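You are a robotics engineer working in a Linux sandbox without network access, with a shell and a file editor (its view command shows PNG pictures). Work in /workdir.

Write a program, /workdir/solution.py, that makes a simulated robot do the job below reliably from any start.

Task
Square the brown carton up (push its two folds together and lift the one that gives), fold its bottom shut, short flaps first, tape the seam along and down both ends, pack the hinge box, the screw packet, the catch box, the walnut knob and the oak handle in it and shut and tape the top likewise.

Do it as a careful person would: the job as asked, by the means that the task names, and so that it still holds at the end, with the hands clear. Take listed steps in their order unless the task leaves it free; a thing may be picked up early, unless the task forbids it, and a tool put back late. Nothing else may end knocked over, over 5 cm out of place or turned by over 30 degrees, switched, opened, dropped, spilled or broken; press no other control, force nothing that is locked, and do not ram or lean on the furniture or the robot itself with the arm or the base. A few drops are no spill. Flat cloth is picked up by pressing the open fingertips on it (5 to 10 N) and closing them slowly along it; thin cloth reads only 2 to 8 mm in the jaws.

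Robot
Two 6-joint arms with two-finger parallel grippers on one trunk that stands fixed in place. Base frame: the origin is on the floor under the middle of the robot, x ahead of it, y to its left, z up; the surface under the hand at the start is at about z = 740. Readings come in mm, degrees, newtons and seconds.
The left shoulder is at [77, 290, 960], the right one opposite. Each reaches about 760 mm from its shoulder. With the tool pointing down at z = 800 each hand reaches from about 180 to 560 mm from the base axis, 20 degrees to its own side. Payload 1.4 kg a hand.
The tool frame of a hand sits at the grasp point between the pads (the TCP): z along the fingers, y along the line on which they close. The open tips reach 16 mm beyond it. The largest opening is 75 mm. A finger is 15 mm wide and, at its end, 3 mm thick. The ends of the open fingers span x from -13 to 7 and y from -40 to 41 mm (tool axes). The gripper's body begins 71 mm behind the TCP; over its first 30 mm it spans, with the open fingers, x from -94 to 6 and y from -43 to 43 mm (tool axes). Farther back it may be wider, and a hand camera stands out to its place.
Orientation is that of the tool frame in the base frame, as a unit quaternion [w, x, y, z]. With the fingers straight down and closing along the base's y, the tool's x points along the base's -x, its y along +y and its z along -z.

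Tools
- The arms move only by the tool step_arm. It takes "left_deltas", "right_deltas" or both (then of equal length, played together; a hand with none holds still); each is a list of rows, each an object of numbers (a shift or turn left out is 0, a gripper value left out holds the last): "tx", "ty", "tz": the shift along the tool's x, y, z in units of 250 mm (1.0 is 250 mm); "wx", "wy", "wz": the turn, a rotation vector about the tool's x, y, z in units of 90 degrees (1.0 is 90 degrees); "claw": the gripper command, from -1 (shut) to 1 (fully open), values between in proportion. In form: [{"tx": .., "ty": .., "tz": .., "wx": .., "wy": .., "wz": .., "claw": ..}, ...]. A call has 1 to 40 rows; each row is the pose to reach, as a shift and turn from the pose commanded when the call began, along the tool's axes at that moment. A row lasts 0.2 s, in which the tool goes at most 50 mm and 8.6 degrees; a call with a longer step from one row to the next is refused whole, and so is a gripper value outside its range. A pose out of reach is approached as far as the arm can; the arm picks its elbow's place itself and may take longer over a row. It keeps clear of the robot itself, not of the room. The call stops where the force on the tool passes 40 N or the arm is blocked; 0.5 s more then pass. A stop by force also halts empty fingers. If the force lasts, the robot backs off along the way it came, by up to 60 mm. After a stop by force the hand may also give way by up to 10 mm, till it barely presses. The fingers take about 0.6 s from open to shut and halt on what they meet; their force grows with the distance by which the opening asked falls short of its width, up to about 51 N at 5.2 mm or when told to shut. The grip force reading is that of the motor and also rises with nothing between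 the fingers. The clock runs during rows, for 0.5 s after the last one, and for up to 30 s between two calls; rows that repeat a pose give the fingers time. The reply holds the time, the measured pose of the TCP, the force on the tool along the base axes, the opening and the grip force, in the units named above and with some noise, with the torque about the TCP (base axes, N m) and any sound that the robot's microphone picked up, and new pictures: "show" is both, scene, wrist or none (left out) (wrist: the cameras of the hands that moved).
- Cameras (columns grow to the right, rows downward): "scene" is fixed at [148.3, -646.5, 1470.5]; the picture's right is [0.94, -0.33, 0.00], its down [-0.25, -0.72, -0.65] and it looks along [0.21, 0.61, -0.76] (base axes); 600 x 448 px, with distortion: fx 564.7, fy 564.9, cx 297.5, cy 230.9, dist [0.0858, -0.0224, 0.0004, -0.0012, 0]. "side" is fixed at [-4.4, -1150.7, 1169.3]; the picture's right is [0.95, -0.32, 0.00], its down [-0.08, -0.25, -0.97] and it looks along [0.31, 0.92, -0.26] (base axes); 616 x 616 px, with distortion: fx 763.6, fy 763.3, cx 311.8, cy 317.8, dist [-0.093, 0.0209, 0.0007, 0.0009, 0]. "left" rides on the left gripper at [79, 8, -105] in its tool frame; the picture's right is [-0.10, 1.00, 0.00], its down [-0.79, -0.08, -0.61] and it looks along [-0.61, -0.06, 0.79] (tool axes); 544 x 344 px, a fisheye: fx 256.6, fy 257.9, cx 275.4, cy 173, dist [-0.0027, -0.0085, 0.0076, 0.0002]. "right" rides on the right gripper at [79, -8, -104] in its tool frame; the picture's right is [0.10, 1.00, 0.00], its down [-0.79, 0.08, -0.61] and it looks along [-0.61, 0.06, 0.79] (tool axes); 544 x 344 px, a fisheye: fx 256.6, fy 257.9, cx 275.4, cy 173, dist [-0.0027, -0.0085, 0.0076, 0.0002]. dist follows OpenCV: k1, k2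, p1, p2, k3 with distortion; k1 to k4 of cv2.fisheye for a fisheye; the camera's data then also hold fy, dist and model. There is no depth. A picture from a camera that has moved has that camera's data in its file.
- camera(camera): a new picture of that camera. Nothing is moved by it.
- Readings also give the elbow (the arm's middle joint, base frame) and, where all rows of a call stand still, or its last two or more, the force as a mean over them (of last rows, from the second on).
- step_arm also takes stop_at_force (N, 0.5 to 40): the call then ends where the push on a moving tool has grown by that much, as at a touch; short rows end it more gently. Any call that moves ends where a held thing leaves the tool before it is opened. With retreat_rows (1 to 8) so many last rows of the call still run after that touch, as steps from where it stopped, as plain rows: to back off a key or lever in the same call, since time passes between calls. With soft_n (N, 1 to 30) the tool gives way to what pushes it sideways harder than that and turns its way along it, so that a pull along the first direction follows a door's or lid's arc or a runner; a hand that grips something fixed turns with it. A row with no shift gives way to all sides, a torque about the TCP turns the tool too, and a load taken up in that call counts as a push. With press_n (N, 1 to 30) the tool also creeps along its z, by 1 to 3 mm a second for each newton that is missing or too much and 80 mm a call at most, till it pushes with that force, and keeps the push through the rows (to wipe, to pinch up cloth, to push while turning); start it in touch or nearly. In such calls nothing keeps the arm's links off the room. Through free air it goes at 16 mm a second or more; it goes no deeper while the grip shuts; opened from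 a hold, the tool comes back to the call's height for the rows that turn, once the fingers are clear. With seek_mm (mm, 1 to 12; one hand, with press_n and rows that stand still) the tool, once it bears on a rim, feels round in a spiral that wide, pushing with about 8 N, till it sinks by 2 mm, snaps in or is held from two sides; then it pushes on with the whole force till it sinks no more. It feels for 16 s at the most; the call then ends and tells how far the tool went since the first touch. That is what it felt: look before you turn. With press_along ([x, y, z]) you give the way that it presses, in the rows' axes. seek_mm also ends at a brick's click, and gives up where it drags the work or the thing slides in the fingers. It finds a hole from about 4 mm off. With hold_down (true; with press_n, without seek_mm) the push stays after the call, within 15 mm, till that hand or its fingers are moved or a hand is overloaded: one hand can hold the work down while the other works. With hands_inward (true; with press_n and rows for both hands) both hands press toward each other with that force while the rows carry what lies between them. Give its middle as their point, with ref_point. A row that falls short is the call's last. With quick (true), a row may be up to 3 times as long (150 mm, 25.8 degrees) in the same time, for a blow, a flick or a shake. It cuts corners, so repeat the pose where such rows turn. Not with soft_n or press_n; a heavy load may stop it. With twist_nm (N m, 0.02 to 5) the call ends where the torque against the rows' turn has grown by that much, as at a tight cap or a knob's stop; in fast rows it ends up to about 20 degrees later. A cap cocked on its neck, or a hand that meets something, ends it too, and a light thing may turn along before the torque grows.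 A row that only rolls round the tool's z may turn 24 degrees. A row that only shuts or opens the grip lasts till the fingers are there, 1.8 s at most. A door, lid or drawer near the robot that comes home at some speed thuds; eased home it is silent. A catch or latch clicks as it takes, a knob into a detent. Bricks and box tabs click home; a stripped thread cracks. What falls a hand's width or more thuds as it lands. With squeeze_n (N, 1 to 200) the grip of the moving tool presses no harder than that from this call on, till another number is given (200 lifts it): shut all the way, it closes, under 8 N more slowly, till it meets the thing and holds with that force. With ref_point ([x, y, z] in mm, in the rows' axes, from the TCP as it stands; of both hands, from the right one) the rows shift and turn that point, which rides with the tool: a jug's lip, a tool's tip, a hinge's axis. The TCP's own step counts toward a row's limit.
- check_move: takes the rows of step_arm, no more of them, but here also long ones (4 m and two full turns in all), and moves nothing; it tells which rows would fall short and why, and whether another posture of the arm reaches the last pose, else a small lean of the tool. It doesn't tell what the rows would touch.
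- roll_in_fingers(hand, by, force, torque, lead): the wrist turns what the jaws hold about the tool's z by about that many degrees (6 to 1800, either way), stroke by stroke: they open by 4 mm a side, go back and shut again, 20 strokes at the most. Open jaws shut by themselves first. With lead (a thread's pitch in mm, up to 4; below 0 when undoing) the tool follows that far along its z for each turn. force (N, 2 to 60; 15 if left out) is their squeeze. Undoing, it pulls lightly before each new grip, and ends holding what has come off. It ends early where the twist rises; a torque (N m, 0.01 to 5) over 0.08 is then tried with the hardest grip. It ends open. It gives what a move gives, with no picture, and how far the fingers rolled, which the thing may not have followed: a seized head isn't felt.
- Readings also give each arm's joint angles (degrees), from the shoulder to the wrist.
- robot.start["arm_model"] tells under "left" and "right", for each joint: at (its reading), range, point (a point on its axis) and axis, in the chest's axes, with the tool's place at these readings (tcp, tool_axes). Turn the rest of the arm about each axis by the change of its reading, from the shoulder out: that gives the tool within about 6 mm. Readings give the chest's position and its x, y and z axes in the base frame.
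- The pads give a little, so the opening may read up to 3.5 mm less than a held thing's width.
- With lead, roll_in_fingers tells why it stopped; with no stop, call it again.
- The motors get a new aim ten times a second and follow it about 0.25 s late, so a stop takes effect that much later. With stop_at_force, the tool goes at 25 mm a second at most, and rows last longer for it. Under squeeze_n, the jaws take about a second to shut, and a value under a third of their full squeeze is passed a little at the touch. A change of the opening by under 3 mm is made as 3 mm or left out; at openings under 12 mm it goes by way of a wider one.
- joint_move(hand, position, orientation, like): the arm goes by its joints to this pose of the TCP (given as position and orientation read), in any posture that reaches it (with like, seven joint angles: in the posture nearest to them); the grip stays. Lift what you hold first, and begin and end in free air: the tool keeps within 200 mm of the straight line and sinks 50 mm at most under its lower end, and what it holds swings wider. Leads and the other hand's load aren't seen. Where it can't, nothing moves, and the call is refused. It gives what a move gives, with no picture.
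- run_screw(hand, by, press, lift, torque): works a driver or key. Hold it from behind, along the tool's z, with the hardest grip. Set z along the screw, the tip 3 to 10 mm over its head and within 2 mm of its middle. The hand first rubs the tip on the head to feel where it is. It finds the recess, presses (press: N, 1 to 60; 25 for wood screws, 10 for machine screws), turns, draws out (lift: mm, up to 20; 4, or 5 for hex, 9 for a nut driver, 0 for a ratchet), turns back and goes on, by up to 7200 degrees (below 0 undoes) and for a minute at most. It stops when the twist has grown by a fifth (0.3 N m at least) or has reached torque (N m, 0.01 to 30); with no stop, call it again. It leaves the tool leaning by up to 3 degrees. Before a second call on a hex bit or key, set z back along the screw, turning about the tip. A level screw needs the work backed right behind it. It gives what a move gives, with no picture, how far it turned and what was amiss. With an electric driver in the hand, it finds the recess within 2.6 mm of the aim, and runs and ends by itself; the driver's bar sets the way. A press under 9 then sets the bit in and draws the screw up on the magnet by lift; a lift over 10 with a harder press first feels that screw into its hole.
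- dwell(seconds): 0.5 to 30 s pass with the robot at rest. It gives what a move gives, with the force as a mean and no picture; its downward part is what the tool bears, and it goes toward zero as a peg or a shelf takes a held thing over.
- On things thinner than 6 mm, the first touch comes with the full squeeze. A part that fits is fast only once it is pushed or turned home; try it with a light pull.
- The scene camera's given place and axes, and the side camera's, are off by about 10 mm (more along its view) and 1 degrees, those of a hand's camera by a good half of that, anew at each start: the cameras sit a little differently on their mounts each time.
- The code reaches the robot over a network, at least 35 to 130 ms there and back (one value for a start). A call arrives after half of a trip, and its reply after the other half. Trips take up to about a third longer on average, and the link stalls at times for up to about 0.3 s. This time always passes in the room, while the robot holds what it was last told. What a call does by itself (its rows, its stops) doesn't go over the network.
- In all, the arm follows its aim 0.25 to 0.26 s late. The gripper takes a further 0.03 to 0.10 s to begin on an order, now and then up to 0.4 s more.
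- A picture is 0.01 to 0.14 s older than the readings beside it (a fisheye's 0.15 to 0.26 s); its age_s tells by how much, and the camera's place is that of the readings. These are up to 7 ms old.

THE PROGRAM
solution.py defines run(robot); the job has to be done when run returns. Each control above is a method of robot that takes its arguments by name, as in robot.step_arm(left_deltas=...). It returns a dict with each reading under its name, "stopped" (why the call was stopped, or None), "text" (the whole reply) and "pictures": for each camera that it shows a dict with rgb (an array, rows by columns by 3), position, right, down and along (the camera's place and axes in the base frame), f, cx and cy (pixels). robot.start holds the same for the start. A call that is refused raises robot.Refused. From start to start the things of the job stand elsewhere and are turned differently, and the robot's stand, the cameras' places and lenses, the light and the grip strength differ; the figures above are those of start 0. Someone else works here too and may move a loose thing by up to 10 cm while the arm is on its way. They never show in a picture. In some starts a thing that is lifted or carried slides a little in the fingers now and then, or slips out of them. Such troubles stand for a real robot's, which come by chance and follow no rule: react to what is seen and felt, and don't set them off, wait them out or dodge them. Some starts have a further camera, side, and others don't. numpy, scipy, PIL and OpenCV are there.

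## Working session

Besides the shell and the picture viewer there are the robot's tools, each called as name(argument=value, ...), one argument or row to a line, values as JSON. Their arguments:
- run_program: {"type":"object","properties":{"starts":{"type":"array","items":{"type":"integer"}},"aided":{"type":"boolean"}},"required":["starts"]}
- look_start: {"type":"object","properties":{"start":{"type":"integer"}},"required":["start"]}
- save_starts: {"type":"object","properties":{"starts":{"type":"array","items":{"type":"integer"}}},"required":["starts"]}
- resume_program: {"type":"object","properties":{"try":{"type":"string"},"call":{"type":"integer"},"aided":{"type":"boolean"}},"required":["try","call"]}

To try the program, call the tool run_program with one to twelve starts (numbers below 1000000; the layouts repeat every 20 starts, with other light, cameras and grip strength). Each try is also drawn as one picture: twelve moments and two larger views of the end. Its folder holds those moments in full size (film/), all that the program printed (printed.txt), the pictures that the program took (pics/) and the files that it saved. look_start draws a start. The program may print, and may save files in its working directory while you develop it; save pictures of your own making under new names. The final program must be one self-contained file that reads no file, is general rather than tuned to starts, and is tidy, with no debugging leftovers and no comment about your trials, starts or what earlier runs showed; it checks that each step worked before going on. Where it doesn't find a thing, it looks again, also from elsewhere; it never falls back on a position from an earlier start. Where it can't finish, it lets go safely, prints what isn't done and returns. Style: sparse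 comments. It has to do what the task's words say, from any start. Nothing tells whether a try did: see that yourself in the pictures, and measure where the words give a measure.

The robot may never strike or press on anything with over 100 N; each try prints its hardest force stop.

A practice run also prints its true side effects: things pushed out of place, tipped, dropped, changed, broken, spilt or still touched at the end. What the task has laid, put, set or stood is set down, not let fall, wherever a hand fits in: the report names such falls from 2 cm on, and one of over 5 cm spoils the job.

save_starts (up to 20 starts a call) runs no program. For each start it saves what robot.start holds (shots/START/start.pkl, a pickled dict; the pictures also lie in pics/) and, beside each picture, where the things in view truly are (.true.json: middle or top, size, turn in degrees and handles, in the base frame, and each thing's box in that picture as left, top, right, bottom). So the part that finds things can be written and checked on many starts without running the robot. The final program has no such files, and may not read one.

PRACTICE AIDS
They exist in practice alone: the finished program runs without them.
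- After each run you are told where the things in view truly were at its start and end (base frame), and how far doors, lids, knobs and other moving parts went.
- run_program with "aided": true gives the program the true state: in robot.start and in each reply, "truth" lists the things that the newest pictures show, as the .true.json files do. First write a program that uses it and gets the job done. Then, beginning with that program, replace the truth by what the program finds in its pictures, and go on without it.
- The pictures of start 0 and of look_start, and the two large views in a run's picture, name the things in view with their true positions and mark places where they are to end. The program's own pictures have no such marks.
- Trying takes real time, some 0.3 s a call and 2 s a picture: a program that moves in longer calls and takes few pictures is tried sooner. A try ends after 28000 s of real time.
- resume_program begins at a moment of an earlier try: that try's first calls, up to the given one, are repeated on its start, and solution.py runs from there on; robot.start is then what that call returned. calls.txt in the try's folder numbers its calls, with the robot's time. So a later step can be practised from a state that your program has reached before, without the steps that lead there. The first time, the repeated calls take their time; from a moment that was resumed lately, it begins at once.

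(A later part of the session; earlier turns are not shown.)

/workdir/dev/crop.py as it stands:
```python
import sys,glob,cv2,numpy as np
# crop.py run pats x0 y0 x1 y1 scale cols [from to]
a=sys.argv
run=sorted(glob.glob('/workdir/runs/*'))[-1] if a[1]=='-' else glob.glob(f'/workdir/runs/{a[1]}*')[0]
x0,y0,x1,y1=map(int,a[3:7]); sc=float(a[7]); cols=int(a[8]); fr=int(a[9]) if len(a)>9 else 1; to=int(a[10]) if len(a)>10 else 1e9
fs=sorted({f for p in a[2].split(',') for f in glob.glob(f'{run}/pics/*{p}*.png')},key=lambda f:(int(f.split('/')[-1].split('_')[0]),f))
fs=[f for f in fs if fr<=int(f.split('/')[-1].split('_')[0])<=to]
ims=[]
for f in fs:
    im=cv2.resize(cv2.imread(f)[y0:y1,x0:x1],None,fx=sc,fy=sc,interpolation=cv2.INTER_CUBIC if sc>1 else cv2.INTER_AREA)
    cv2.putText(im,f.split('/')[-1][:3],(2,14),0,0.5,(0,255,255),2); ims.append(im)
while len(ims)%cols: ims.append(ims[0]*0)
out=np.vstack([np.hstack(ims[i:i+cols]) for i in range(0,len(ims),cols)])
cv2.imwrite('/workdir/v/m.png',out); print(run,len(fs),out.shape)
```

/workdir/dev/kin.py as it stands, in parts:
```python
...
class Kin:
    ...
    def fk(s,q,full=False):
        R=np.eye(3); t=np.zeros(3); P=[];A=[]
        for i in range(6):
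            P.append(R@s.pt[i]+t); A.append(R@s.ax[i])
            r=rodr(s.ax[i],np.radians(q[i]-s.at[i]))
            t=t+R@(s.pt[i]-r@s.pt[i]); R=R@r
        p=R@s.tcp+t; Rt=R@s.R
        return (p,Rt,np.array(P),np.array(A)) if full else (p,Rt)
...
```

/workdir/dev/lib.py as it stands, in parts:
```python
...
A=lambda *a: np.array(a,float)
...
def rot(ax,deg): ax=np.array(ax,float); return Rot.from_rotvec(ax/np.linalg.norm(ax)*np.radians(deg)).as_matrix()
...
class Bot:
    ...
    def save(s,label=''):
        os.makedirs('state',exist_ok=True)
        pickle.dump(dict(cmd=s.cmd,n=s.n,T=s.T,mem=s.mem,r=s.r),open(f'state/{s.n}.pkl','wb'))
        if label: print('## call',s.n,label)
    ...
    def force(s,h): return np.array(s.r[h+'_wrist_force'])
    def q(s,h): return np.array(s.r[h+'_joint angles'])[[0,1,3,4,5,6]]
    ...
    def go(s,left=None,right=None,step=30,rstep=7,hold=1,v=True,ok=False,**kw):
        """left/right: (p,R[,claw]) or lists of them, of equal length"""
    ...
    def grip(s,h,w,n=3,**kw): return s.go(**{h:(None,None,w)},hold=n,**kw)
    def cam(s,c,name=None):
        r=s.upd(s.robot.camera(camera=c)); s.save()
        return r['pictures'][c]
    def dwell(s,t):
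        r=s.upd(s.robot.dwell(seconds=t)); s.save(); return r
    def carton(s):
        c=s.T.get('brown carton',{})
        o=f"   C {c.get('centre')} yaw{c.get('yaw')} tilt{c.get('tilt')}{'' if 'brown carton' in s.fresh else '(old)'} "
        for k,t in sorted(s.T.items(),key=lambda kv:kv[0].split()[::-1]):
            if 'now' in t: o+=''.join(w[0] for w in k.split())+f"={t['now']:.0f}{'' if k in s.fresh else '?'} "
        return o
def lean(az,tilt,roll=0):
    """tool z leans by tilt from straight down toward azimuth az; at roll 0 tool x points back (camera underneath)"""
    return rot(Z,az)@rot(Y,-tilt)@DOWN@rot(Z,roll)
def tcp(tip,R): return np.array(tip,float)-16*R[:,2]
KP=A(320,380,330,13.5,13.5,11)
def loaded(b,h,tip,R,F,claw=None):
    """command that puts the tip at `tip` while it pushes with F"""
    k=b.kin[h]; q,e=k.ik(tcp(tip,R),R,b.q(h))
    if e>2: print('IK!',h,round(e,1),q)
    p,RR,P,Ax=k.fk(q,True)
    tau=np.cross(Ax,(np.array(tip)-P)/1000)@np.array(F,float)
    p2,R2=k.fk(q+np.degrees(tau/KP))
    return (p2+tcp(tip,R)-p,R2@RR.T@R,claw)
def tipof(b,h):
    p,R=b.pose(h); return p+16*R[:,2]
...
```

View /workdir/v/m.png

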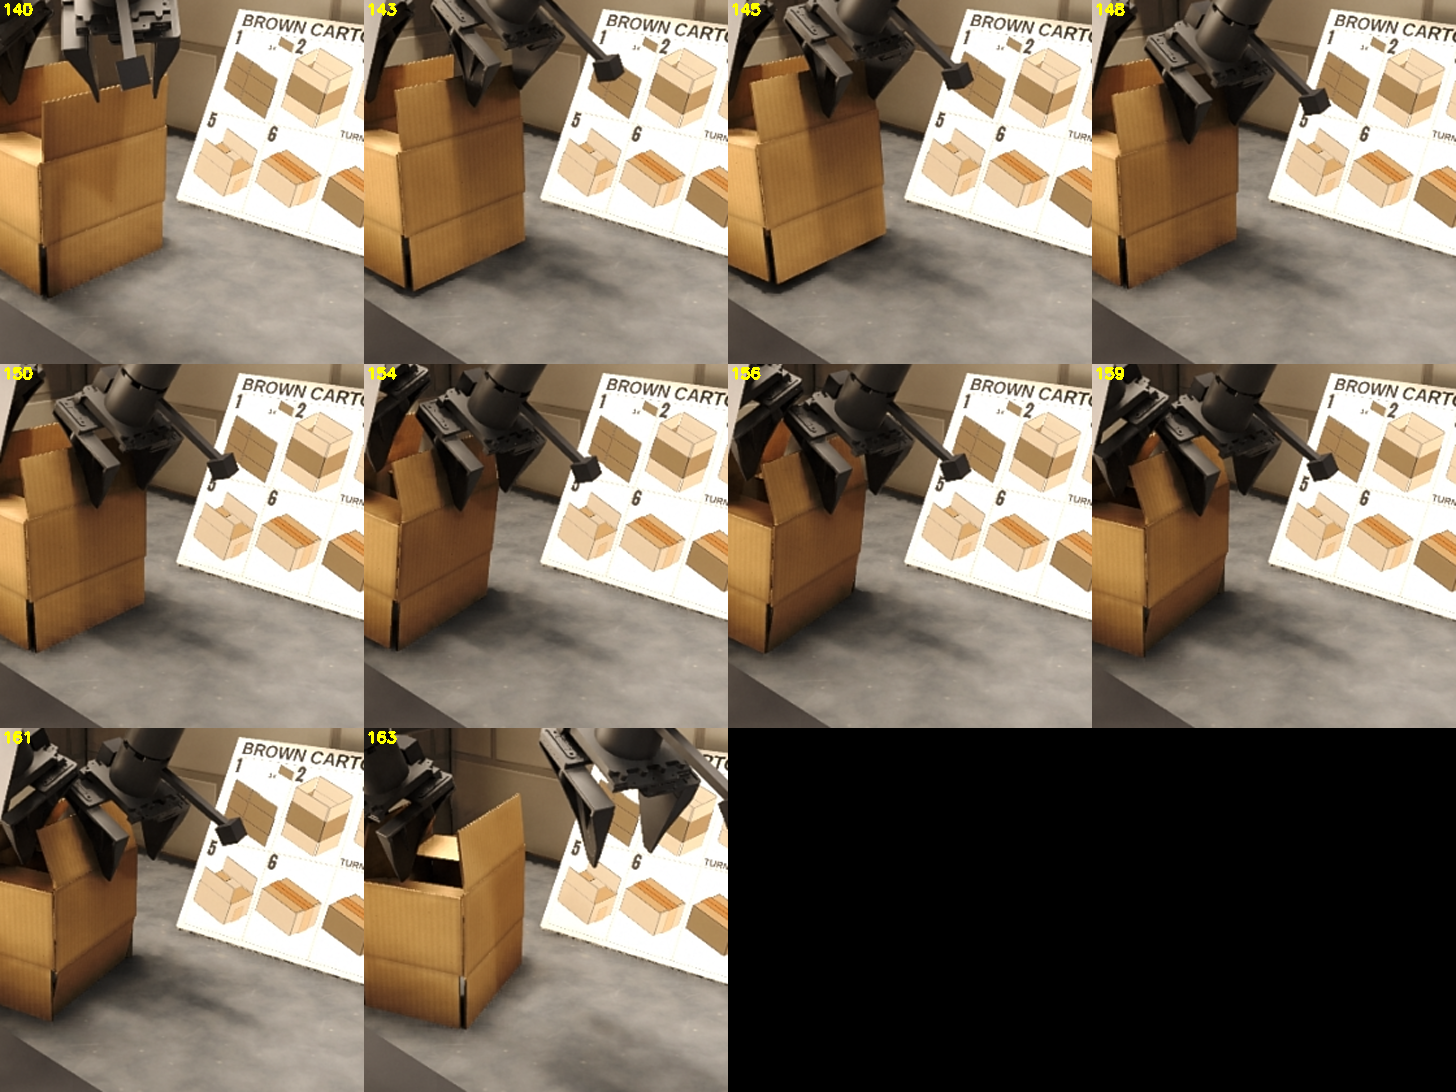

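```bash
cd /workdir; cat >> dev/lib.py <<'E'
def stiffness(b,h,tip):
    p,RR,P,Ax=b.kin[h].fk(b.q(h),True)
    J=np.cross(Ax,(np.array(tip)-P)/1000).T
    return np.linalg.inv(J@np.diag(1/KP)@J.T)/1000
class Push:
    """tip target with a feed-forward force that is corrected from the readings"""
    def __init__(s,b,h,tip,R,F=(0,0,0),claw=None,press=None,cap=14):
        s.b,s.h,s.tip,s.R,s.F,s.claw,s.press,s.cap=b,h,np.array(tip,float),R,np.array(F,float),claw,press,cap
    def cmd(s): return loaded(s.b,s.h,s.tip,s.R,s.F,s.claw)
    def learn(s,gain=0.8):
        e=s.tip-tipof(s.b,s.h); K=stiffness(s.b,s.h,s.tip); s.e=e.copy()
        if s.press is not None:
            n=s.press; s.tip-=n*(e@n); e=e-n*(e@n)
            d=K@e; d-=n*(d@n)
        else: d=K@e
        s.F=s.F+gain*d
        if s.press is None: s.F*=min(1,s.cap/np.linalg.norm(s.F))
        else:
            t=s.F-n*(s.F@n); s.F-=t*(1-min(1,s.cap/(np.linalg.norm(t)+1e-9)))
def both(b,*ps,**kw):
    b.go(**{p.h:p.cmd() for p in ps},step=kw.pop('step',10),rstep=4,v=0,hold=0,**kw)
    for p in ps: p.learn()
E
grep -n "held\|call" runs/038_start1/printed.txt | cut -c1-60; sed -n '104,112p' runs/038_start1/calls.txt | tr '\n' ';'
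cat > solution.py <<'E'
import sys; sys.path.insert(0,'/workdir/dev')
from lib import *
@guard
def run(robot):
    b=Bot(robot,('038_start1',109))
    def st(s): b.cam('side'); print(s,L.F,L.e,Rr.F,Rr.e,b.force('right'),b.carton())
    C=b.mem['C']; a=rot(Z,2)@X; l=np.cross(Z,a)
    RL=lean(2,30); g=C+66*l-45*a+42*Z
    L=Push(b,'left',tipof(b,'left'),RL,-8*Z,press=-Z); L.e=0
    RR=lean(92,50)
    def arc(an,r,out=0,x=25):
        t=np.radians(an); return C-63*l+x*a+r*(np.sin(t)*l+np.cos(t)*Z)+(12+out)*(np.sin(t)*Z-np.cos(t)*l)
    b.go(right=[(tcp(arc(0,70,40),RR),RR,75),(tcp(arc(0,48,10),RR),RR,75)],v=0)
    Rr=Push(b,'right',arc(0,48),RR)
    for i,an in enumerate((5,12,20,30,40,50,60,70,80,86)):
        Rr.tip=arc(an,48-an/12)
        if i<2: Rr.F+=2*l-Z; L.F-=2*l
        both(b,L,Rr); st(an)
    b.save('right nearly')
    Rr.press=-Z; Rr.F=-12*Z; L.F=-4*Z
    for i in range(2): both(b,L,Rr)
    st('press'); b.save('right shut')
E
python dev/dry.py 1 2>&1 | grep -E "INF|ABORT|IK|Err"; echo ok
```

```text
1:held [-0.4  0.4 -1. ] [ 1.2 -1.8  8.5]    C [331.0, -51.0,
3:## call 101 shorts
5:## call 105 radial
7:held [-2.3  1.8  4.8] [ 0.3 -0.6  0.1]    C [411.0, 13.0, 
12:## call 118 right shut
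17:## call 128 both shut
19:## call 132 left holds
104 167.6 s step_arm;105 167.7 s camera;106 171.0 s step_arm;107 174.2 s step_arm;108 175.2 s step_arm;109 175.3 s camera;110 178.0 s step_arm;111 179.6 s step_arm;112 179.7 s camera;ok
```

resume_program(
  try="038_start1",
  call=109,
  aided=true,
)

```text
start 1: the program ran to its end; ended at 191 s after 24 calls; force stops 0; side effects: fit carton back bottom is still touched; fit carton front bottom is still touched; picture: runs/039_start1/film.png
truly, at the start (base frame, mm): brown carton middle [423.0, -116.0, 742.0], turned -93.0 degrees; hinge box middle [612.0, 183.0, 761.0], turned -51.0 degrees; brown carton inside top [381.0, -114.0, 808.0], turned -93.0 degrees; screw packet middle [549.0, 113.0, 763.0], turned -40.0 degrees; catch box middle [477.0, 187.0, 759.0], turned -47.0 degrees; walnut knob middle [535.0, 262.0, 765.0], turned -135.0 degrees; oak handle middle [441.0, 288.0, 760.0], turned -129.0 degrees; brown carton front bottom flap middle [342.0, -112.0, 742.0], turned to 0.0 degrees (shut 90.0, open 0.0); brown carton left bottom flap middle [347.0, -82.0, 748.0], turned to 0.0 degrees (shut 90.0, open 0.0); brown carton back bottom flap middle [335.0, -241.0, 750.0], turned to 0.0 degrees (shut 90.0, open 0.0); brown carton left wall middle [424.0, -86.0, 748.0], turned to 2.0 degrees (shut 90.0, open 0.0); brown carton back wall middle [417.0, -245.0, 750.0], turned to 178.0 degrees (shut 90.0, open 0.0); brown carton right bottom flap middle [338.0, -272.0, 744.0], turned to -0.0 degrees (shut 90.0, open 0.0); brown carton right wall middle [415.0, -276.0, 744.0], turned to 2.0 degrees (shut 90.0, open 0.0); brown carton left top flap middle [502.0, -89.0, 748.0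], turned to 0.0 degrees (shut 90.0, open 0.0); brown carton front top flap middle [504.0, -120.0, 742.0], turned to 0.0 degrees (shut 90.0, open 0.0)
truly, at the end (base frame, mm): brown carton middle [413.0, 9.0, 854.0], turned -180.0 degrees; hinge box middle [612.0, 183.0, 761.0], turned -51.0 degrees; brown carton inside top [413.0, -58.0, 896.0], turned -180.0 degrees; screw packet middle [549.0, 113.0, 763.0], turned -40.0 degrees; brown carton back bottom flap middle [409.0, -92.0, 902.0], turned to 90.6 degrees (shut 90.0, open 0.0); brown carton front bottom flap middle [413.0, 8.0, 935.0], turned to 1.3 degrees (shut 90.0, open 0.0); brown carton left bottom flap middle [475.0, -57.0, 894.0], turned to 96.6 degrees (shut 90.0, open 0.0); brown carton right bottom flap middle [347.0, -60.0, 894.0], turned to 96.5 degrees (shut 90.0, open 0.0); brown carton back wall middle [409.0, -125.0, 854.0], turned to 92.1 degrees (shut 90.0, open 0.0); brown carton left wall middle [508.0, -58.0, 854.0], turned to 87.9 degrees (shut 90.0, open 0.0); brown carton right wall middle [314.0, -59.0, 854.0], turned to 87.9 degrees (shut 90.0, open 0.0); brown carton back top flap middle [409.0, -126.0, 773.0], turned to -1.1 degrees (shut 90.0, open 0.0); brown carton left top flap middle [507.0, -58.0, 777.0], turned to 1.1 degrees (shut 90.0, open 0.0); brown carton front top flap middle [413.0, 8.0, 773.0], turned to 1.5 degrees (shut 90.0, open 0.0); brown carton right top flap middle [314.0, -59.0, 777.0], turned to 0.0 degrees (shut 90.0, open 0.0); fittings board middle [515.0, 214.0, 744.0], turned -135.0 degrees
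truly, parts that move: brown carton front bottom flap turns from 90 (shut) to 0 (open) degrees: 0 at the start, -4.3 to 6.9 on the way, 1.3 at the end; brown carton left bottom flap turns from 90 (shut) to 0 (open) degrees: 0 at the start, 0 to 162.6 on the way, 96.6 at the end; brown carton back bottom flap turns from 90 (shut) to 0 (open) degrees: 0 at the start, -3.2 to 90.6 on the way, 90.6 at the end; brown carton left wall turns from 90 (shut) to 0 (open) degrees: 2 at the start, 2 to 93 on the way, 87.9 at the end; brown carton back wall turns from 90 (shut) to 0 (open) degrees: 178 at the start, 87 to 178 on the way, 92.1 at the end; brown carton right bottom flap turns from 90 (shut) to 0 (open) degrees: -0 at the start, -0 to 161.6 on the way, 96.5 at the end; brown carton right wall turns from 90 (shut) to 0 (open) degrees: 2 at the start, 2 to 93 on the way, 87.9 at the end; brown carton left top flap turns from 90 (shut) to 0 (open) degrees: 0 at the start, 0 to 1.1 on the way, 1.1 at the end
5 [ 0.9 -1.9 -8. ] [ 2.3  0.2 -0.3] [0.4 0.7 1.8] [3.8 0.9 3.5] [-3.9 -1.4 -1.5]    C [411.0, 16.0, 854.0] yaw-179.0 tilt90 bbf=2 fbf=3 lbf=97 rbf=96 btf=0 ftf=1 ltf=1 rtf=0 bw=93 lw=87 rw=87 
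12 [ 1.7 -3.6 -8. ] [1.8 1.4 0.4] [0.3 2.1 2.3] [0.6 0.9 2. ] [ 1.3 -2.9  0.4]    C [411.0, 17.0, 854.0] yaw-178.0 tilt90 bbf=6 fbf=3 lbf=97 rbf=96 btf=0 ftf=0 ltf=1 rtf=0 bw=93 lw=87 rw=87 
20 [ 2.4 -3.5 -8. ] [ 1.8  0.6 -0.2] [0.2 2.  2.5] [-0.3  0.2  0.3] [-2.7 -4.3  0.7]    C [411.0, 18.0, 854.0] yaw-178.0 tilt90 bbf=11 fbf=4 lbf=97 rbf=96 btf=0 ftf=0 ltf=1 rtf=0 bw=93 lw=87 rw=87 
30 [ 2.8 -4.1 -8. ] [ 1.2 -3.6  0.3] [0.3 3.1 1.2] [-0.1  0.7 -0.8] [-2.3 -6.2  0.3]    C [411.0, 21.0, 854.0] yaw-178.0 tilt88 bbf=14 fbf=6 lbf=97 rbf=96 btf=0 ftf=1 ltf=1 rtf=0 bw=93 lw=87 rw=87 
40 [ 3.3 -5.2 -8. ] [ 1.5 -5.7  0.1] [ 0.6  4.7 -0.4] [ 0.6  1.8 -0.3] [ 1.  -7.4  2.2]    C [411.0, 24.0, 854.0] yaw-178.0 tilt88 bbf=18 fbf=7 lbf=97 rbf=96 btf=0 ftf=3 ltf=1 rtf=0 bw=93 lw=87 rw=87 
50 [ 3.7 -6.3 -8. ] [ 1.5 -5.5  0.3] [ 0.7  6.1 -1.6] [-0.3  1.7 -0.1] [ 2.1 -6.9  2.3]    C [411.0, 25.0, 854.0] yaw-178.0 tilt89 bbf=28 fbf=7 lbf=97 rbf=96 btf=0 ftf=5 ltf=1 rtf=0 bw=93 lw=87 rw=87 
60 [ 4.2 -7.2 -8. ] [ 1.6 -4.7 -0.1] [ 0.7  6.5 -1.7] [-0.1  1.   0.5] [-2.2 -8.1  2.9]    C [411.0, 25.0, 854.0] yaw-178.0 tilt89 bbf=40 fbf=6 lbf=97 rbf=96 btf=0 ftf=6 ltf=1 rtf=0 bw=93 lw=87 rw=87 
70 [ 4.5 -8.1 -8. ] [ 0.8 -4.5 -0.2] [ 0.8  8.1 -3.2] [-0.1  1.7 -0.4] [ 0.3 -8.7  6.1]    C [411.0, 25.0, 854.0] yaw-178.0 tilt90 bbf=49 fbf=6 lbf=97 rbf=96 btf=0 ftf=7 ltf=1 rtf=0 bw=93 lw=87 rw=87 
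80 [ 4.6 -8.8 -8. ] [ 0.7 -4.   0.1] [ 0.8  7.5 -3.1] [-0.3 -1.2 -0.7] [ 0.5 -8.   5.8]    C [411.0, 25.0, 854.0] yaw-178.0 tilt90 bbf=66 fbf=6 lbf=97 rbf=96 btf=0 ftf=7 ltf=1 rtf=0 bw=93 lw=87 rw=87 
86 [ 4.3 -8.3 -8. ] [-1.   2.8 -0.7] [ 0.9  4.7 -2.6] [ 0.6 -6.9 -3.8] [-1.7 -4.6  5.2]    C [414.0, 14.0, 854.0] yaw-179.0 tilt90 bbf=77 fbf=3 lbf=97 rbf=96 btf=6 ftf=-0 ltf=1 rtf=0 bw=93 lw=87 rw=87 
## call 130 right nearly
press [-0.9  2.  -4. ] [-1.   4.5  0.2] [  1.6   0.2 -12. ] [-1.3 -7.1 -1.2] [-1.1 -1.1  8.6]    C [413.0, 8.0, 854.0] yaw-180.0 tilt90 bbf=91 fbf=1 lbf=97 rbf=96 btf=-1 ftf=1 ltf=1 rtf=0 bw=92 lw=88 rw=88 
## call 133 right shut
```

```bash
cd /workdir; cat > solution.py <<'E'
import sys; sys.path.insert(0,'/workdir/dev')
from lib import *
@guard
def run(robot):
    b=Bot(robot,('039_start1',133))
    def st(s): b.cam('side'); print(s,L.F,L.e,Rr.F,Rr.e,b.force('left'),b.carton())
    C=A(411,-58,902); a=rot(Z,0)@X; l=np.cross(Z,a)
    RL=lean(0,30); RR=lean(92,50)
    Rr=Push(b,'right',tipof(b,'right'),RR,-16*Z,press=-Z)
    b.go(left=(tcp(tipof(b,'left'),RL),RL),right=Rr.cmd(),v=0); b.grip('left',56,v=0)
    def arc(an,r,x=-50):
        t=np.radians(an); return C+63*l+x*a+r*(-np.sin(t)*l+np.cos(t)*Z)+4.5*(np.sin(t)*Z+np.cos(t)*l)-28*l
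    b.go(left=(tcp(arc(0,54)+5*l,RL),RL),v=0)
    L=Push(b,'left',arc(0,54),RL)
    for i,an in enumerate((5,12,20,30,40,50,60,70,80,86)):
        L.tip=arc(an,54-max(0,an-30)*0.3)
        if i<3: Rr.F+=1.5*l; L.F-=1.5*l+0.5*Z
        both(b,L,Rr); st(an)
    L.press=-Z; L.F=-14*Z; Rr.F=-8*Z
    for i in range(2): both(b,L,Rr)
    st('press'); b.save('both shut')
    t=tipof(b,'right')
    b.go(right=[(tcp(t+10*Z,RR),RR),(tcp(t+A(0,-100,50),RR),RR),(A(400,-330,980),lean(70,30),60)],v=0); st('right off'); b.cam('scene'); b.cam('left'); b.save('left holds')
E
python dev/dry.py 1 2>&1 | grep -E "INF|ABORT|IK|Err"; echo ok
```

```text
ok
```

resume_program(
  try="039_start1",
  call=133,
  aided=true,
)

```text
start 1: the program ran to its end; ended at 205 s after 16 calls; force stops 1, the hardest at 42 N; side effects: fit carton back bottom is still touched; picture: runs/040_start1/film.png
truly, at the start (base frame, mm): brown carton middle [423.0, -116.0, 742.0], turned -93.0 degrees; hinge box middle [612.0, 183.0, 761.0], turned -51.0 degrees; brown carton inside top [381.0, -114.0, 808.0], turned -93.0 degrees; screw packet middle [549.0, 113.0, 763.0], turned -40.0 degrees; catch box middle [477.0, 187.0, 759.0], turned -47.0 degrees; walnut knob middle [535.0, 262.0, 765.0], turned -135.0 degrees; oak handle middle [441.0, 288.0, 760.0], turned -129.0 degrees; brown carton front bottom flap middle [342.0, -112.0, 742.0], turned to 0.0 degrees (shut 90.0, open 0.0); brown carton left bottom flap middle [347.0, -82.0, 748.0], turned to 0.0 degrees (shut 90.0, open 0.0); brown carton back bottom flap middle [335.0, -241.0, 750.0], turned to 0.0 degrees (shut 90.0, open 0.0); brown carton left wall middle [424.0, -86.0, 748.0], turned to 2.0 degrees (shut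 90.0, open 0.0); brown carton back wall middle [417.0, -245.0, 750.0], turned to 178.0 degrees (shut 90.0, open 0.0); brown carton right bottom flap middle [338.0, -272.0, 744.0], turned to -0.0 degrees (shut 90.0, open 0.0); brown carton right wall middle [415.0, -276.0, 744.0], turned to 2.0 degrees (shut 90.0, open 0.0); brown carton left top flap middle [502.0, -89.0, 748.0], turned to 0.0 degrees (shut 90.0, open 0.0); brown carton front top flap middle [504.0, -120.0, 742.0], turned to 0.0 degrees (shut 90.0, open 0.0)
truly, at the end (base frame, mm): brown carton middle [412.0, 8.0, 854.0], turned -180.0 degrees; hinge box middle [612.0, 183.0, 761.0], turned -51.0 degrees; brown carton inside top [413.0, -59.0, 896.0], turned -180.0 degrees; screw packet middle [549.0, 113.0, 763.0], turned -40.0 degrees; catch box middle [477.0, 187.0, 759.0], turned -47.0 degrees; walnut knob middle [535.0, 262.0, 765.0], turned -135.0 degrees; oak handle middle [441.0, 288.0, 760.0], turned -129.0 degrees; brown carton left bottom flap middle [475.0, -58.0, 894.0], turned to 97.3 degrees (shut 90.0, open 0.0); brown carton back bottom flap middle [409.0, -93.0, 902.0], turned to 90.9 degrees (shut 90.0, open 0.0); brown carton front bottom flap middle [412.0, 7.0, 935.0], turned to 1.5 degrees (shut 90.0, open 0.0); brown carton right bottom flap middle [346.0, -61.0, 891.0], turned to 102.6 degrees (shut 90.0, open 0.0); brown carton back wall middle [409.0, -126.0, 854.0], turned to 91.8 degrees (shut 90.0, open 0.0); brown carton left wall middle [508.0, -59.0, 854.0], turned to 88.2 degrees (shut 90.0, open 0.0); brown carton right wall middle [314.0, -60.0, 854.0], turned to 88.2 degrees (shut 90.0, open 0.0); brown carton left top flap middle [507.0, -59.0, 777.0], turned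 to 1.1 degrees (shut 90.0, open 0.0); brown carton back top flap middle [409.0, -126.0, 773.0], turned to -0.1 degrees (shut 90.0, open 0.0)
truly, parts that move: brown carton front bottom flap turns from 90 (shut) to 0 (open) degrees: 0 at the start, 0 to 6.9 on the way, 1.5 at the end; brown carton left bottom flap turns from 90 (shut) to 0 (open) degrees: 0 at the start, 0 to 102.3 on the way, 97.3 at the end; brown carton back bottom flap turns from 90 (shut) to 0 (open) degrees: 0 at the start, -3.2 to 91.7 on the way, 90.9 at the end; brown carton left wall turns from 90 (shut) to 0 (open) degrees: 2 at the start, 2 to 88.2 on the way, 88.2 at the end; brown carton back wall turns from 90 (shut) to 0 (open) degrees: 178 at the start, 91.8 to 178 on the way, 91.8 at the end; brown carton right bottom flap turns from 90 (shut) to 0 (open) degrees: -0 at the start, -0 to 120 on the way, 102.6 at the end; brown carton right wall turns from 90 (shut) to 0 (open) degrees: 2 at the start, 2 to 88.2 on the way, 88.2 at the end; brown carton left top flap turns from 90 (shut) to 0 (open) degrees: 0 at the start, 0 to 1.1 on the way, 1.1 at the end
5 [ 1.7 -3.7 -4.9] [  3.5 -11.   -1.7] [  2.9   4.  -16. ] [12.8  1.7  3.7] [-0.2  4.1  4. ]    C [412.0, 8.0, 854.0] yaw-180.0 tilt90 bbf=91 fbf=2 lbf=97 rbf=102 btf=-0 ftf=1? ltf=1 rtf=0? bw=92 lw=88 rw=88 
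12 [ 2.1 -8.2 -8.5] [  1.  -15.   -0.9] [  2.7   2.8 -16. ] [ 0.6 -3.3 -2. ] [ 1.4 10.1  7. ]    C [412.0, 8.0, 854.0] yaw-180.0 tilt90 bbf=91 fbf=2 lbf=97 rbf=106 btf=-0 ftf=1? ltf=1 rtf=0? bw=92 lw=88 rw=88 
20 [  1.8 -10.2  -9.4] [ -0.  -15.1  -0.9] [  2.2   5.1 -16. ] [-3.1  1.3 -0.3] [ 1.1 16.3  9.5]    C [412.0, 7.0, 854.0] yaw-180.0 tilt90 bbf=91 fbf=2 lbf=97 rbf=106 btf=0 ftf=1? ltf=1 rtf=0? bw=92 lw=88 rw=88 
30 [  1.5  -9.7 -10. ] [ -1.3 -22.4  -3.3] [  1.1   7.1 -16. ] [-6.5  3.1 -0.4] [-4.  25.3 10.8]    C [412.0, 7.0, 854.0] yaw-180.0 tilt90 bbf=91 fbf=2 lbf=98 rbf=109 btf=0 ftf=1? ltf=1 rtf=0? bw=92 lw=88 rw=88 
40 [  1.8  -8.1 -11.3] [ -0.9 -27.2  -7.8] [ -0.1   9.3 -16. ] [-7.5  3.3 -0.7] [-6.6 26.9 18. ]    C [412.0, 6.0, 854.0] yaw-180.0 tilt90 bbf=92 fbf=2 lbf=100 rbf=116 btf=1 ftf=1? ltf=1 rtf=0? bw=92 lw=88 rw=88 
50 [  2.2  -6.8 -12. ] [ -0.5 -33.6 -11. ] [ -1.3  10.6 -16. ] [-6.6  2.2 -0.1] [-6.5 27.  22. ]    C [412.0, 6.0, 854.0] yaw-180.0 tilt90 bbf=92 fbf=2 lbf=102 rbf=120 btf=1 ftf=1? ltf=1 rtf=0? bw=92 lw=88 rw=88 
149 go l p[355.4 -12.5 963.6] e[ 3.7 70.9 26.8] er[14.6 -4.2  7.4] F[-2.1  4.9  3.7] o52.0 g0.1 q[ 55  31  71  68 123  56] | r p[448.8 -79.7 920.4] e[22.7 -0.6 16.2] er[ 4.1 -8.5  2.1] F[ 0.6 -3.8  2.5] o74.8 g0.1 q[ 17  26  95  39  40 -71] stopped in row 2 (left hand): the force on the tool passed its limit at 42 N (the readings are from after the stop) (hand on the other arm); the commanded pose is now the measured one
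ABORT
```

```bash
cd /workdir; sed -i 's/RL=lean(0,30); RR/RL0=lean(2,30); RL=lean(0,43); RR/; s/b.go(left=(tcp(tipof(b,.left.),RL),RL),right/b.go(left=(tcp(tipof(b,"left"),RL0),RL0),right/; s/x=-50/x=-55/' solution.py; python dev/dry.py 1 2>&1 | grep -E "INF|ABORT|IK|Err"; echo ok
```

```text
ok
```

resume_program(
  try="039_start1",
  call=133,
  aided=true,
)

```text
start 1: the program ran to its end; ended at 214 s after 30 calls; force stops 0; side effects: fit carton is still touched; fit carton right bottom is still touched; picture: runs/041_start1/film.png
truly, at the start (base frame, mm): brown carton middle [423.0, -116.0, 742.0], turned -93.0 degrees; hinge box middle [612.0, 183.0, 761.0], turned -51.0 degrees; brown carton inside top [381.0, -114.0, 808.0], turned -93.0 degrees; screw packet middle [549.0, 113.0, 763.0], turned -40.0 degrees; catch box middle [477.0, 187.0, 759.0], turned -47.0 degrees; walnut knob middle [535.0, 262.0, 765.0], turned -135.0 degrees; oak handle middle [441.0, 288.0, 760.0], turned -129.0 degrees; brown carton front bottom flap middle [342.0, -112.0, 742.0], turned to 0.0 degrees (shut 90.0, open 0.0); brown carton left bottom flap middle [347.0, -82.0, 748.0], turned to 0.0 degrees (shut 90.0, open 0.0); brown carton back bottom flap middle [335.0, -241.0, 750.0], turned to 0.0 degrees (shut 90.0, open 0.0); brown carton left wall middle [424.0, -86.0, 748.0], turned to 2.0 degrees (shut 90.0, open 0.0); brown carton back wall middle [417.0, -245.0, 750.0], turned to 178.0 degrees (shut 90.0, open 0.0); brown carton right bottom flap middle [338.0, -272.0, 744.0], turned to -0.0 degrees (shut 90.0, open 0.0); brown carton right wall middle [415.0, -276.0, 744.0], turned to 2.0 degrees (shut 90.0, open 0.0); brown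 carton left top flap middle [502.0, -89.0, 748.0], turned to 0.0 degrees (shut 90.0, open 0.0); brown carton front top flap middle [504.0, -120.0, 742.0], turned to 0.0 degrees (shut 90.0, open 0.0)
truly, at the end (base frame, mm): brown carton middle [427.0, -97.0, 854.0], turned 177.0 degrees; hinge box middle [612.0, 183.0, 761.0], turned -51.0 degrees; brown carton inside top [423.0, -164.0, 896.0], turned 177.0 degrees; screw packet middle [549.0, 113.0, 763.0], turned -40.0 degrees; catch box middle [477.0, 187.0, 759.0], turned -47.0 degrees; walnut knob middle [535.0, 262.0, 765.0], turned -135.0 degrees; oak handle middle [441.0, 288.0, 760.0], turned -129.0 degrees; brown carton front bottom flap middle [427.0, -96.0, 935.0], turned to -1.4 degrees (shut 90.0, open 0.0); brown carton right bottom flap middle [354.0, -161.0, 888.0], turned to 108.1 degrees (shut 90.0, open 0.0); brown carton right wall middle [323.0, -158.0, 854.0], turned to 87.0 degrees (shut 90.0, open 0.0); brown carton back bottom flap middle [412.0, -233.0, 935.0], turned to -5.5 degrees (shut 90.0, open 0.0); brown carton front top flap middle [427.0, -98.0, 773.0], turned to 1.7 degrees (shut 90.0, open 0.0); brown carton right top flap middle [323.0, -157.0, 777.0], turned to -0.0 degrees (shut 90.0, open 0.0); brown carton back wall middle [412.0, -230.0, 854.0], turned to 93.0 degrees (shut 90.0, open 0.0); brown carton left bottom flap middle [483.0, -166.0, 894.0], turned to 96.6 degrees (shut 90.0, open 0.0); brown carton left wall middle [516.0, -169.0, 854.0], turned to 87.0 degrees (shut 90.0, open 0.0)
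truly, parts that move: brown carton front bottom flap turns from 90 (shut) to 0 (open) degrees: 0 at the start, -1.4 to 10.9 on the way, -1.4 at the end; brown carton left bottom flap turns from 90 (shut) to 0 (open) degrees: 0 at the start, 0 to 128.9 on the way, 96.6 at the end; brown carton back bottom flap turns from 90 (shut) to 0 (open) degrees: 0 at the start, -5.5 to 91.4 on the way, -5.5 at the end; brown carton left wall turns from 90 (shut) to 0 (open) degrees: 2 at the start, 2 to 88 on the way, 87 at the end; brown carton back wall turns from 90 (shut) to 0 (open) degrees: 178 at the start, 92 to 178 on the way, 93 at the end; brown carton right bottom flap turns from 90 (shut) to 0 (open) degrees: -0 at the start, -0 to 124 on the way, 108.1 at the end; brown carton right wall turns from 90 (shut) to 0 (open) degrees: 2 at the start, 2 to 88 on the way, 87 at the end; brown carton left top flap turns from 90 (shut) to 0 (open) degrees: 0 at the start, 0 to 1.1 on the way, 1.1 at the end
. ] [14.2 -0.4  4.1] [-1.3  3.3 -0.9]    C [412.0, 6.0, 854.0] yaw-180.0 tilt90 bbf=91 fbf=3 lbf=97 rbf=101 btf=1 ftf=1? ltf=1 rtf=0? bw=92 lw=88 rw=88 
12 [ 3.2 -2.6 -5. ] [ 1.7  2.2 -1.3] [  3.7  -0.  -16. ] [ 5.6 -5.3  0.1] [1.6 0.  3. ]    C [412.0, 2.0, 854.0] yaw-179.0 tilt90 bbf=91 fbf=6 lbf=97 rbf=105 btf=3 ftf=1? ltf=1 rtf=0? bw=92 lw=88 rw=88 
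20 [ 3.9 -4.2 -6.1] [ 1.3 -0.4  0.1] [  4.5  -1.  -16. ] [ 5.2 -3.7  0.4] [-1.3  4.3  2.9]    C [412.0, 2.0, 854.0] yaw-179.0 tilt90 bbf=91 fbf=9 lbf=97 rbf=106 btf=4 ftf=1? ltf=1 rtf=0? bw=92 lw=88 rw=88 
30 [ 3.5 -4.9 -5.8] [-0.5 -4.1  0.5] [  5.4  -0.5 -16. ] [4.5 0.2 1. ] [-1.7  6.3  0.9]    C [412.0, -2.0, 854.0] yaw-179.0 tilt90 bbf=91 fbf=11 lbf=97 rbf=107 btf=6 ftf=1? ltf=1 rtf=0? bw=92 lw=88 rw=88 
40 [ 3.1 -3.5 -6.1] [-2.5  8.8 -2.5] [  5.2   6.1 -16. ] [-4.5  8.2  9.4] [-0.4  3.6 -0.2]    C [413.0, -22.0, 854.0] yaw-172.0 tilt90 bbf=91 fbf=5 lbf=97 rbf=106 btf=6? ftf=-2 ltf=1 rtf=0? bw=93 lw=87 rw=87 
50 [ 2.6 -1.3 -4.4] [ 0.4 10.9  0.5] [  3.1   7.3 -16. ] [-10.4   2.5  10.2] [-0.9  1.7 -0.1]    C [415.0, -32.0, 854.0] yaw-168.0 tilt90 bbf=90 fbf=1 lbf=112 rbf=102 btf=6? ftf=-2 ltf=1 rtf=0? bw=93 lw=87 rw=87 
60 [ 2.9 -0.3 -4. ] [1.1 5.3 0.3] [  1.4   4.  -16. ] [-6.6 -3.1  5.9] [-1.   0.1  0.6]    C [415.0, -32.0, 854.0] yaw-168.0 tilt90 bbf=91 fbf=1 lbf=120 rbf=102 btf=6? ftf=-2 ltf=1 rtf=0? bw=93 lw=87 rw=87 
70 [ 3.1 -0.1 -4.2] [ 0.4  1.  -0.1] [  0.6   3.5 -16. ] [-4.  -0.2  7.2] [ 0.1 -0.4 -0.5]    C [417.0, -40.0, 854.0] yaw-168.0 tilt90 bbf=91 fbf=1 lbf=124 rbf=102 btf=6? ftf=-2 ltf=1 rtf=0? bw=93 lw=87 rw=87 
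80 [ 3.6 -0.3 -4.9] [ 0.5 -0.3 -0.3] [ -0.    1.5 -16. ] [-1.9 -2.1  3.1] [-0.9  0.1  0.9]    C [417.0, -41.0, 854.0] yaw-168.0 tilt90 bbf=91 fbf=1 lbf=126 rbf=105 btf=6? ftf=-3 ltf=1 rtf=0? bw=93 lw=87 rw=87 
86 [ 4.2 -0.3 -5.7] [ 0.3  0.4 -0.6] [ -0.5  -0.3 -16. ] [-1.2 -2.   1.9] [-0.2 -0.6  0.5]    C [417.0, -42.0, 854.0] yaw-168.0 tilt90 bbf=91 fbf=1 lbf=127 rbf=106 btf=6? ftf=-4 ltf=1 rtf=0? bw=93 lw=87 rw=87 
press [  7.6  -1.3 -14. ] [-1.8  2.1  5. ] [-0.9 -2.7 -8. ] [-2.1  0.8  1.4] [ 0.3 -0.4  0.2]    C [418.0, -46.0, 854.0] yaw-168.0 tilt90 bbf=91 fbf=1 lbf=129 rbf=120 btf=6? ftf=-4 ltf=1 rtf=0? bw=93 lw=87 rw=87 
## call 159 both shut
right off [  7.6  -1.3 -14. ] [-1.8  2.1  5. ] [-0.9 -2.7 -8. ] [-2.1  0.8  1.4] [ 0.7 -1.   1.7]    C [427.0, -97.0, 854.0] yaw177.0 tilt90 bbf=-6 fbf=-1 lbf=97 rbf=108 btf=6? ftf=2 ltf=1? rtf=-0 bw=93 lw=87 rw=87 
## call 163 left holds
```

```bash
cd /workdir; ls runs/041*/pics | grep png | tr '\n' ' '; python dev/crop.py 041 _side 190 190 430 440 1.4 4 160 184
```

```text
169_side.png 174_side.png 176_side.png 178_side.png 180_side.png 182_side.png 185_side.png 187_side.png 189_side.png 191_side.png 193_side.png 196_side.png 199_side.png 200_scene.png 201_left.png /workdir/runs/041_start1 6 (700, 1344, 3)
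```

View /workdir/v/m.png

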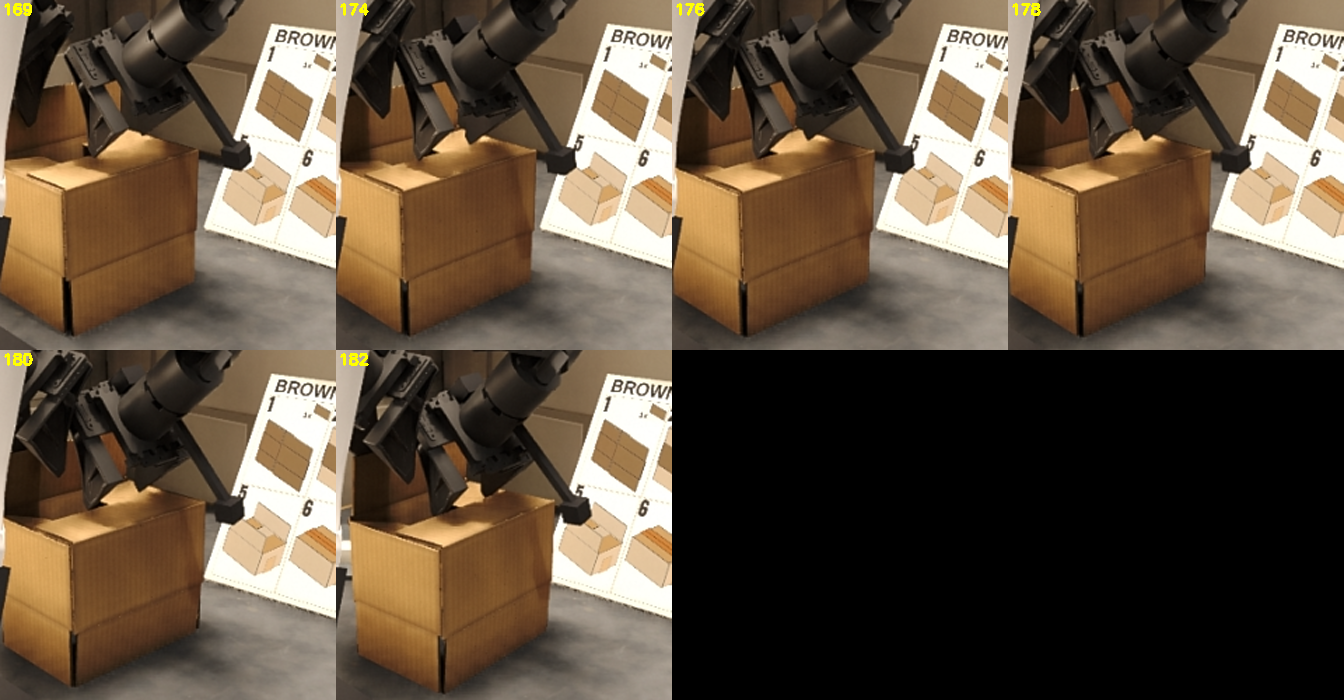

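```bash
cd /workdir; cat > solution.py <<'E'
import sys; sys.path.insert(0,'/workdir/dev')
from lib import *
@guard
def run(robot):
    b=Bot(robot,('038_start1',105))
    def st(s): b.cam('side'); print(s,'L',tipof(b,'left')-C,b.force('left'),'R',tipof(b,'right')-C,b.force('right'),b.carton()[:75])
    C=A(411.5,-52.5,902); psi=2; a=rot(Z,psi)@X; l=np.cross(Z,a)
    def pose(h,lat,z,k,Fh=0,Fv=0):
        s=1 if h=='left' else -1
        R=lean(psi-90*s,k)
        return loaded(b,h,C+s*l*lat+z*Z-12*(np.cos(np.radians(k))*-s*l+np.sin(np.radians(k))*Z)*0,R,-s*l*Fh-Fv*Z,75)
    def arc(h,an,F=7):
        t=np.radians(an); r=44-an/10; k=np.interp(an,[0,90],[55,30])
        return pose(h,63-r*np.sin(t)+9*np.cos(t),r*np.cos(t)+7*np.sin(t),k,F*np.cos(t),F*np.sin(t)+2)
    b.go(left=[pose('left',130,60,55),pose('left',100,-15,62)],right=[pose('right',130,80,55),pose('right',100,44,55)],v=0)
    for p,s in (('right','left'),('left','right')):
        b.go(**{s:pose(s,72,-15,62),p:arc(p,0,0)},step=10,v=0); st('touch')
        for seq in ((8,16),(28,40),(52,64),(76,88)):
            b.go(**{p:[arc(p,x) for x in seq],s:[pose(s,72,-15,62,6*np.cos(np.radians(x)),1) for x in seq]},step=8,rstep=4,v=0); st(seq[-1])
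        b.go(**{p:arc(p,90,10)},v=0); b.dwell(6); st('held')
        b.go(**{p:[pose(p,45,40,35),pose(p,100,50,55)],s:[pose(s,100,-15,62)]*2},step=15,v=0); st('free'); b.save(p+' creased')
        if p=='right': b.go(right=pose('right',100,-15,62),left=pose('left',100,44,55),v=0)
E
python dev/dry.py 1 2>&1 | grep -E "INF|ABORT|IK|Err"; echo ok
```

```text
ok
```

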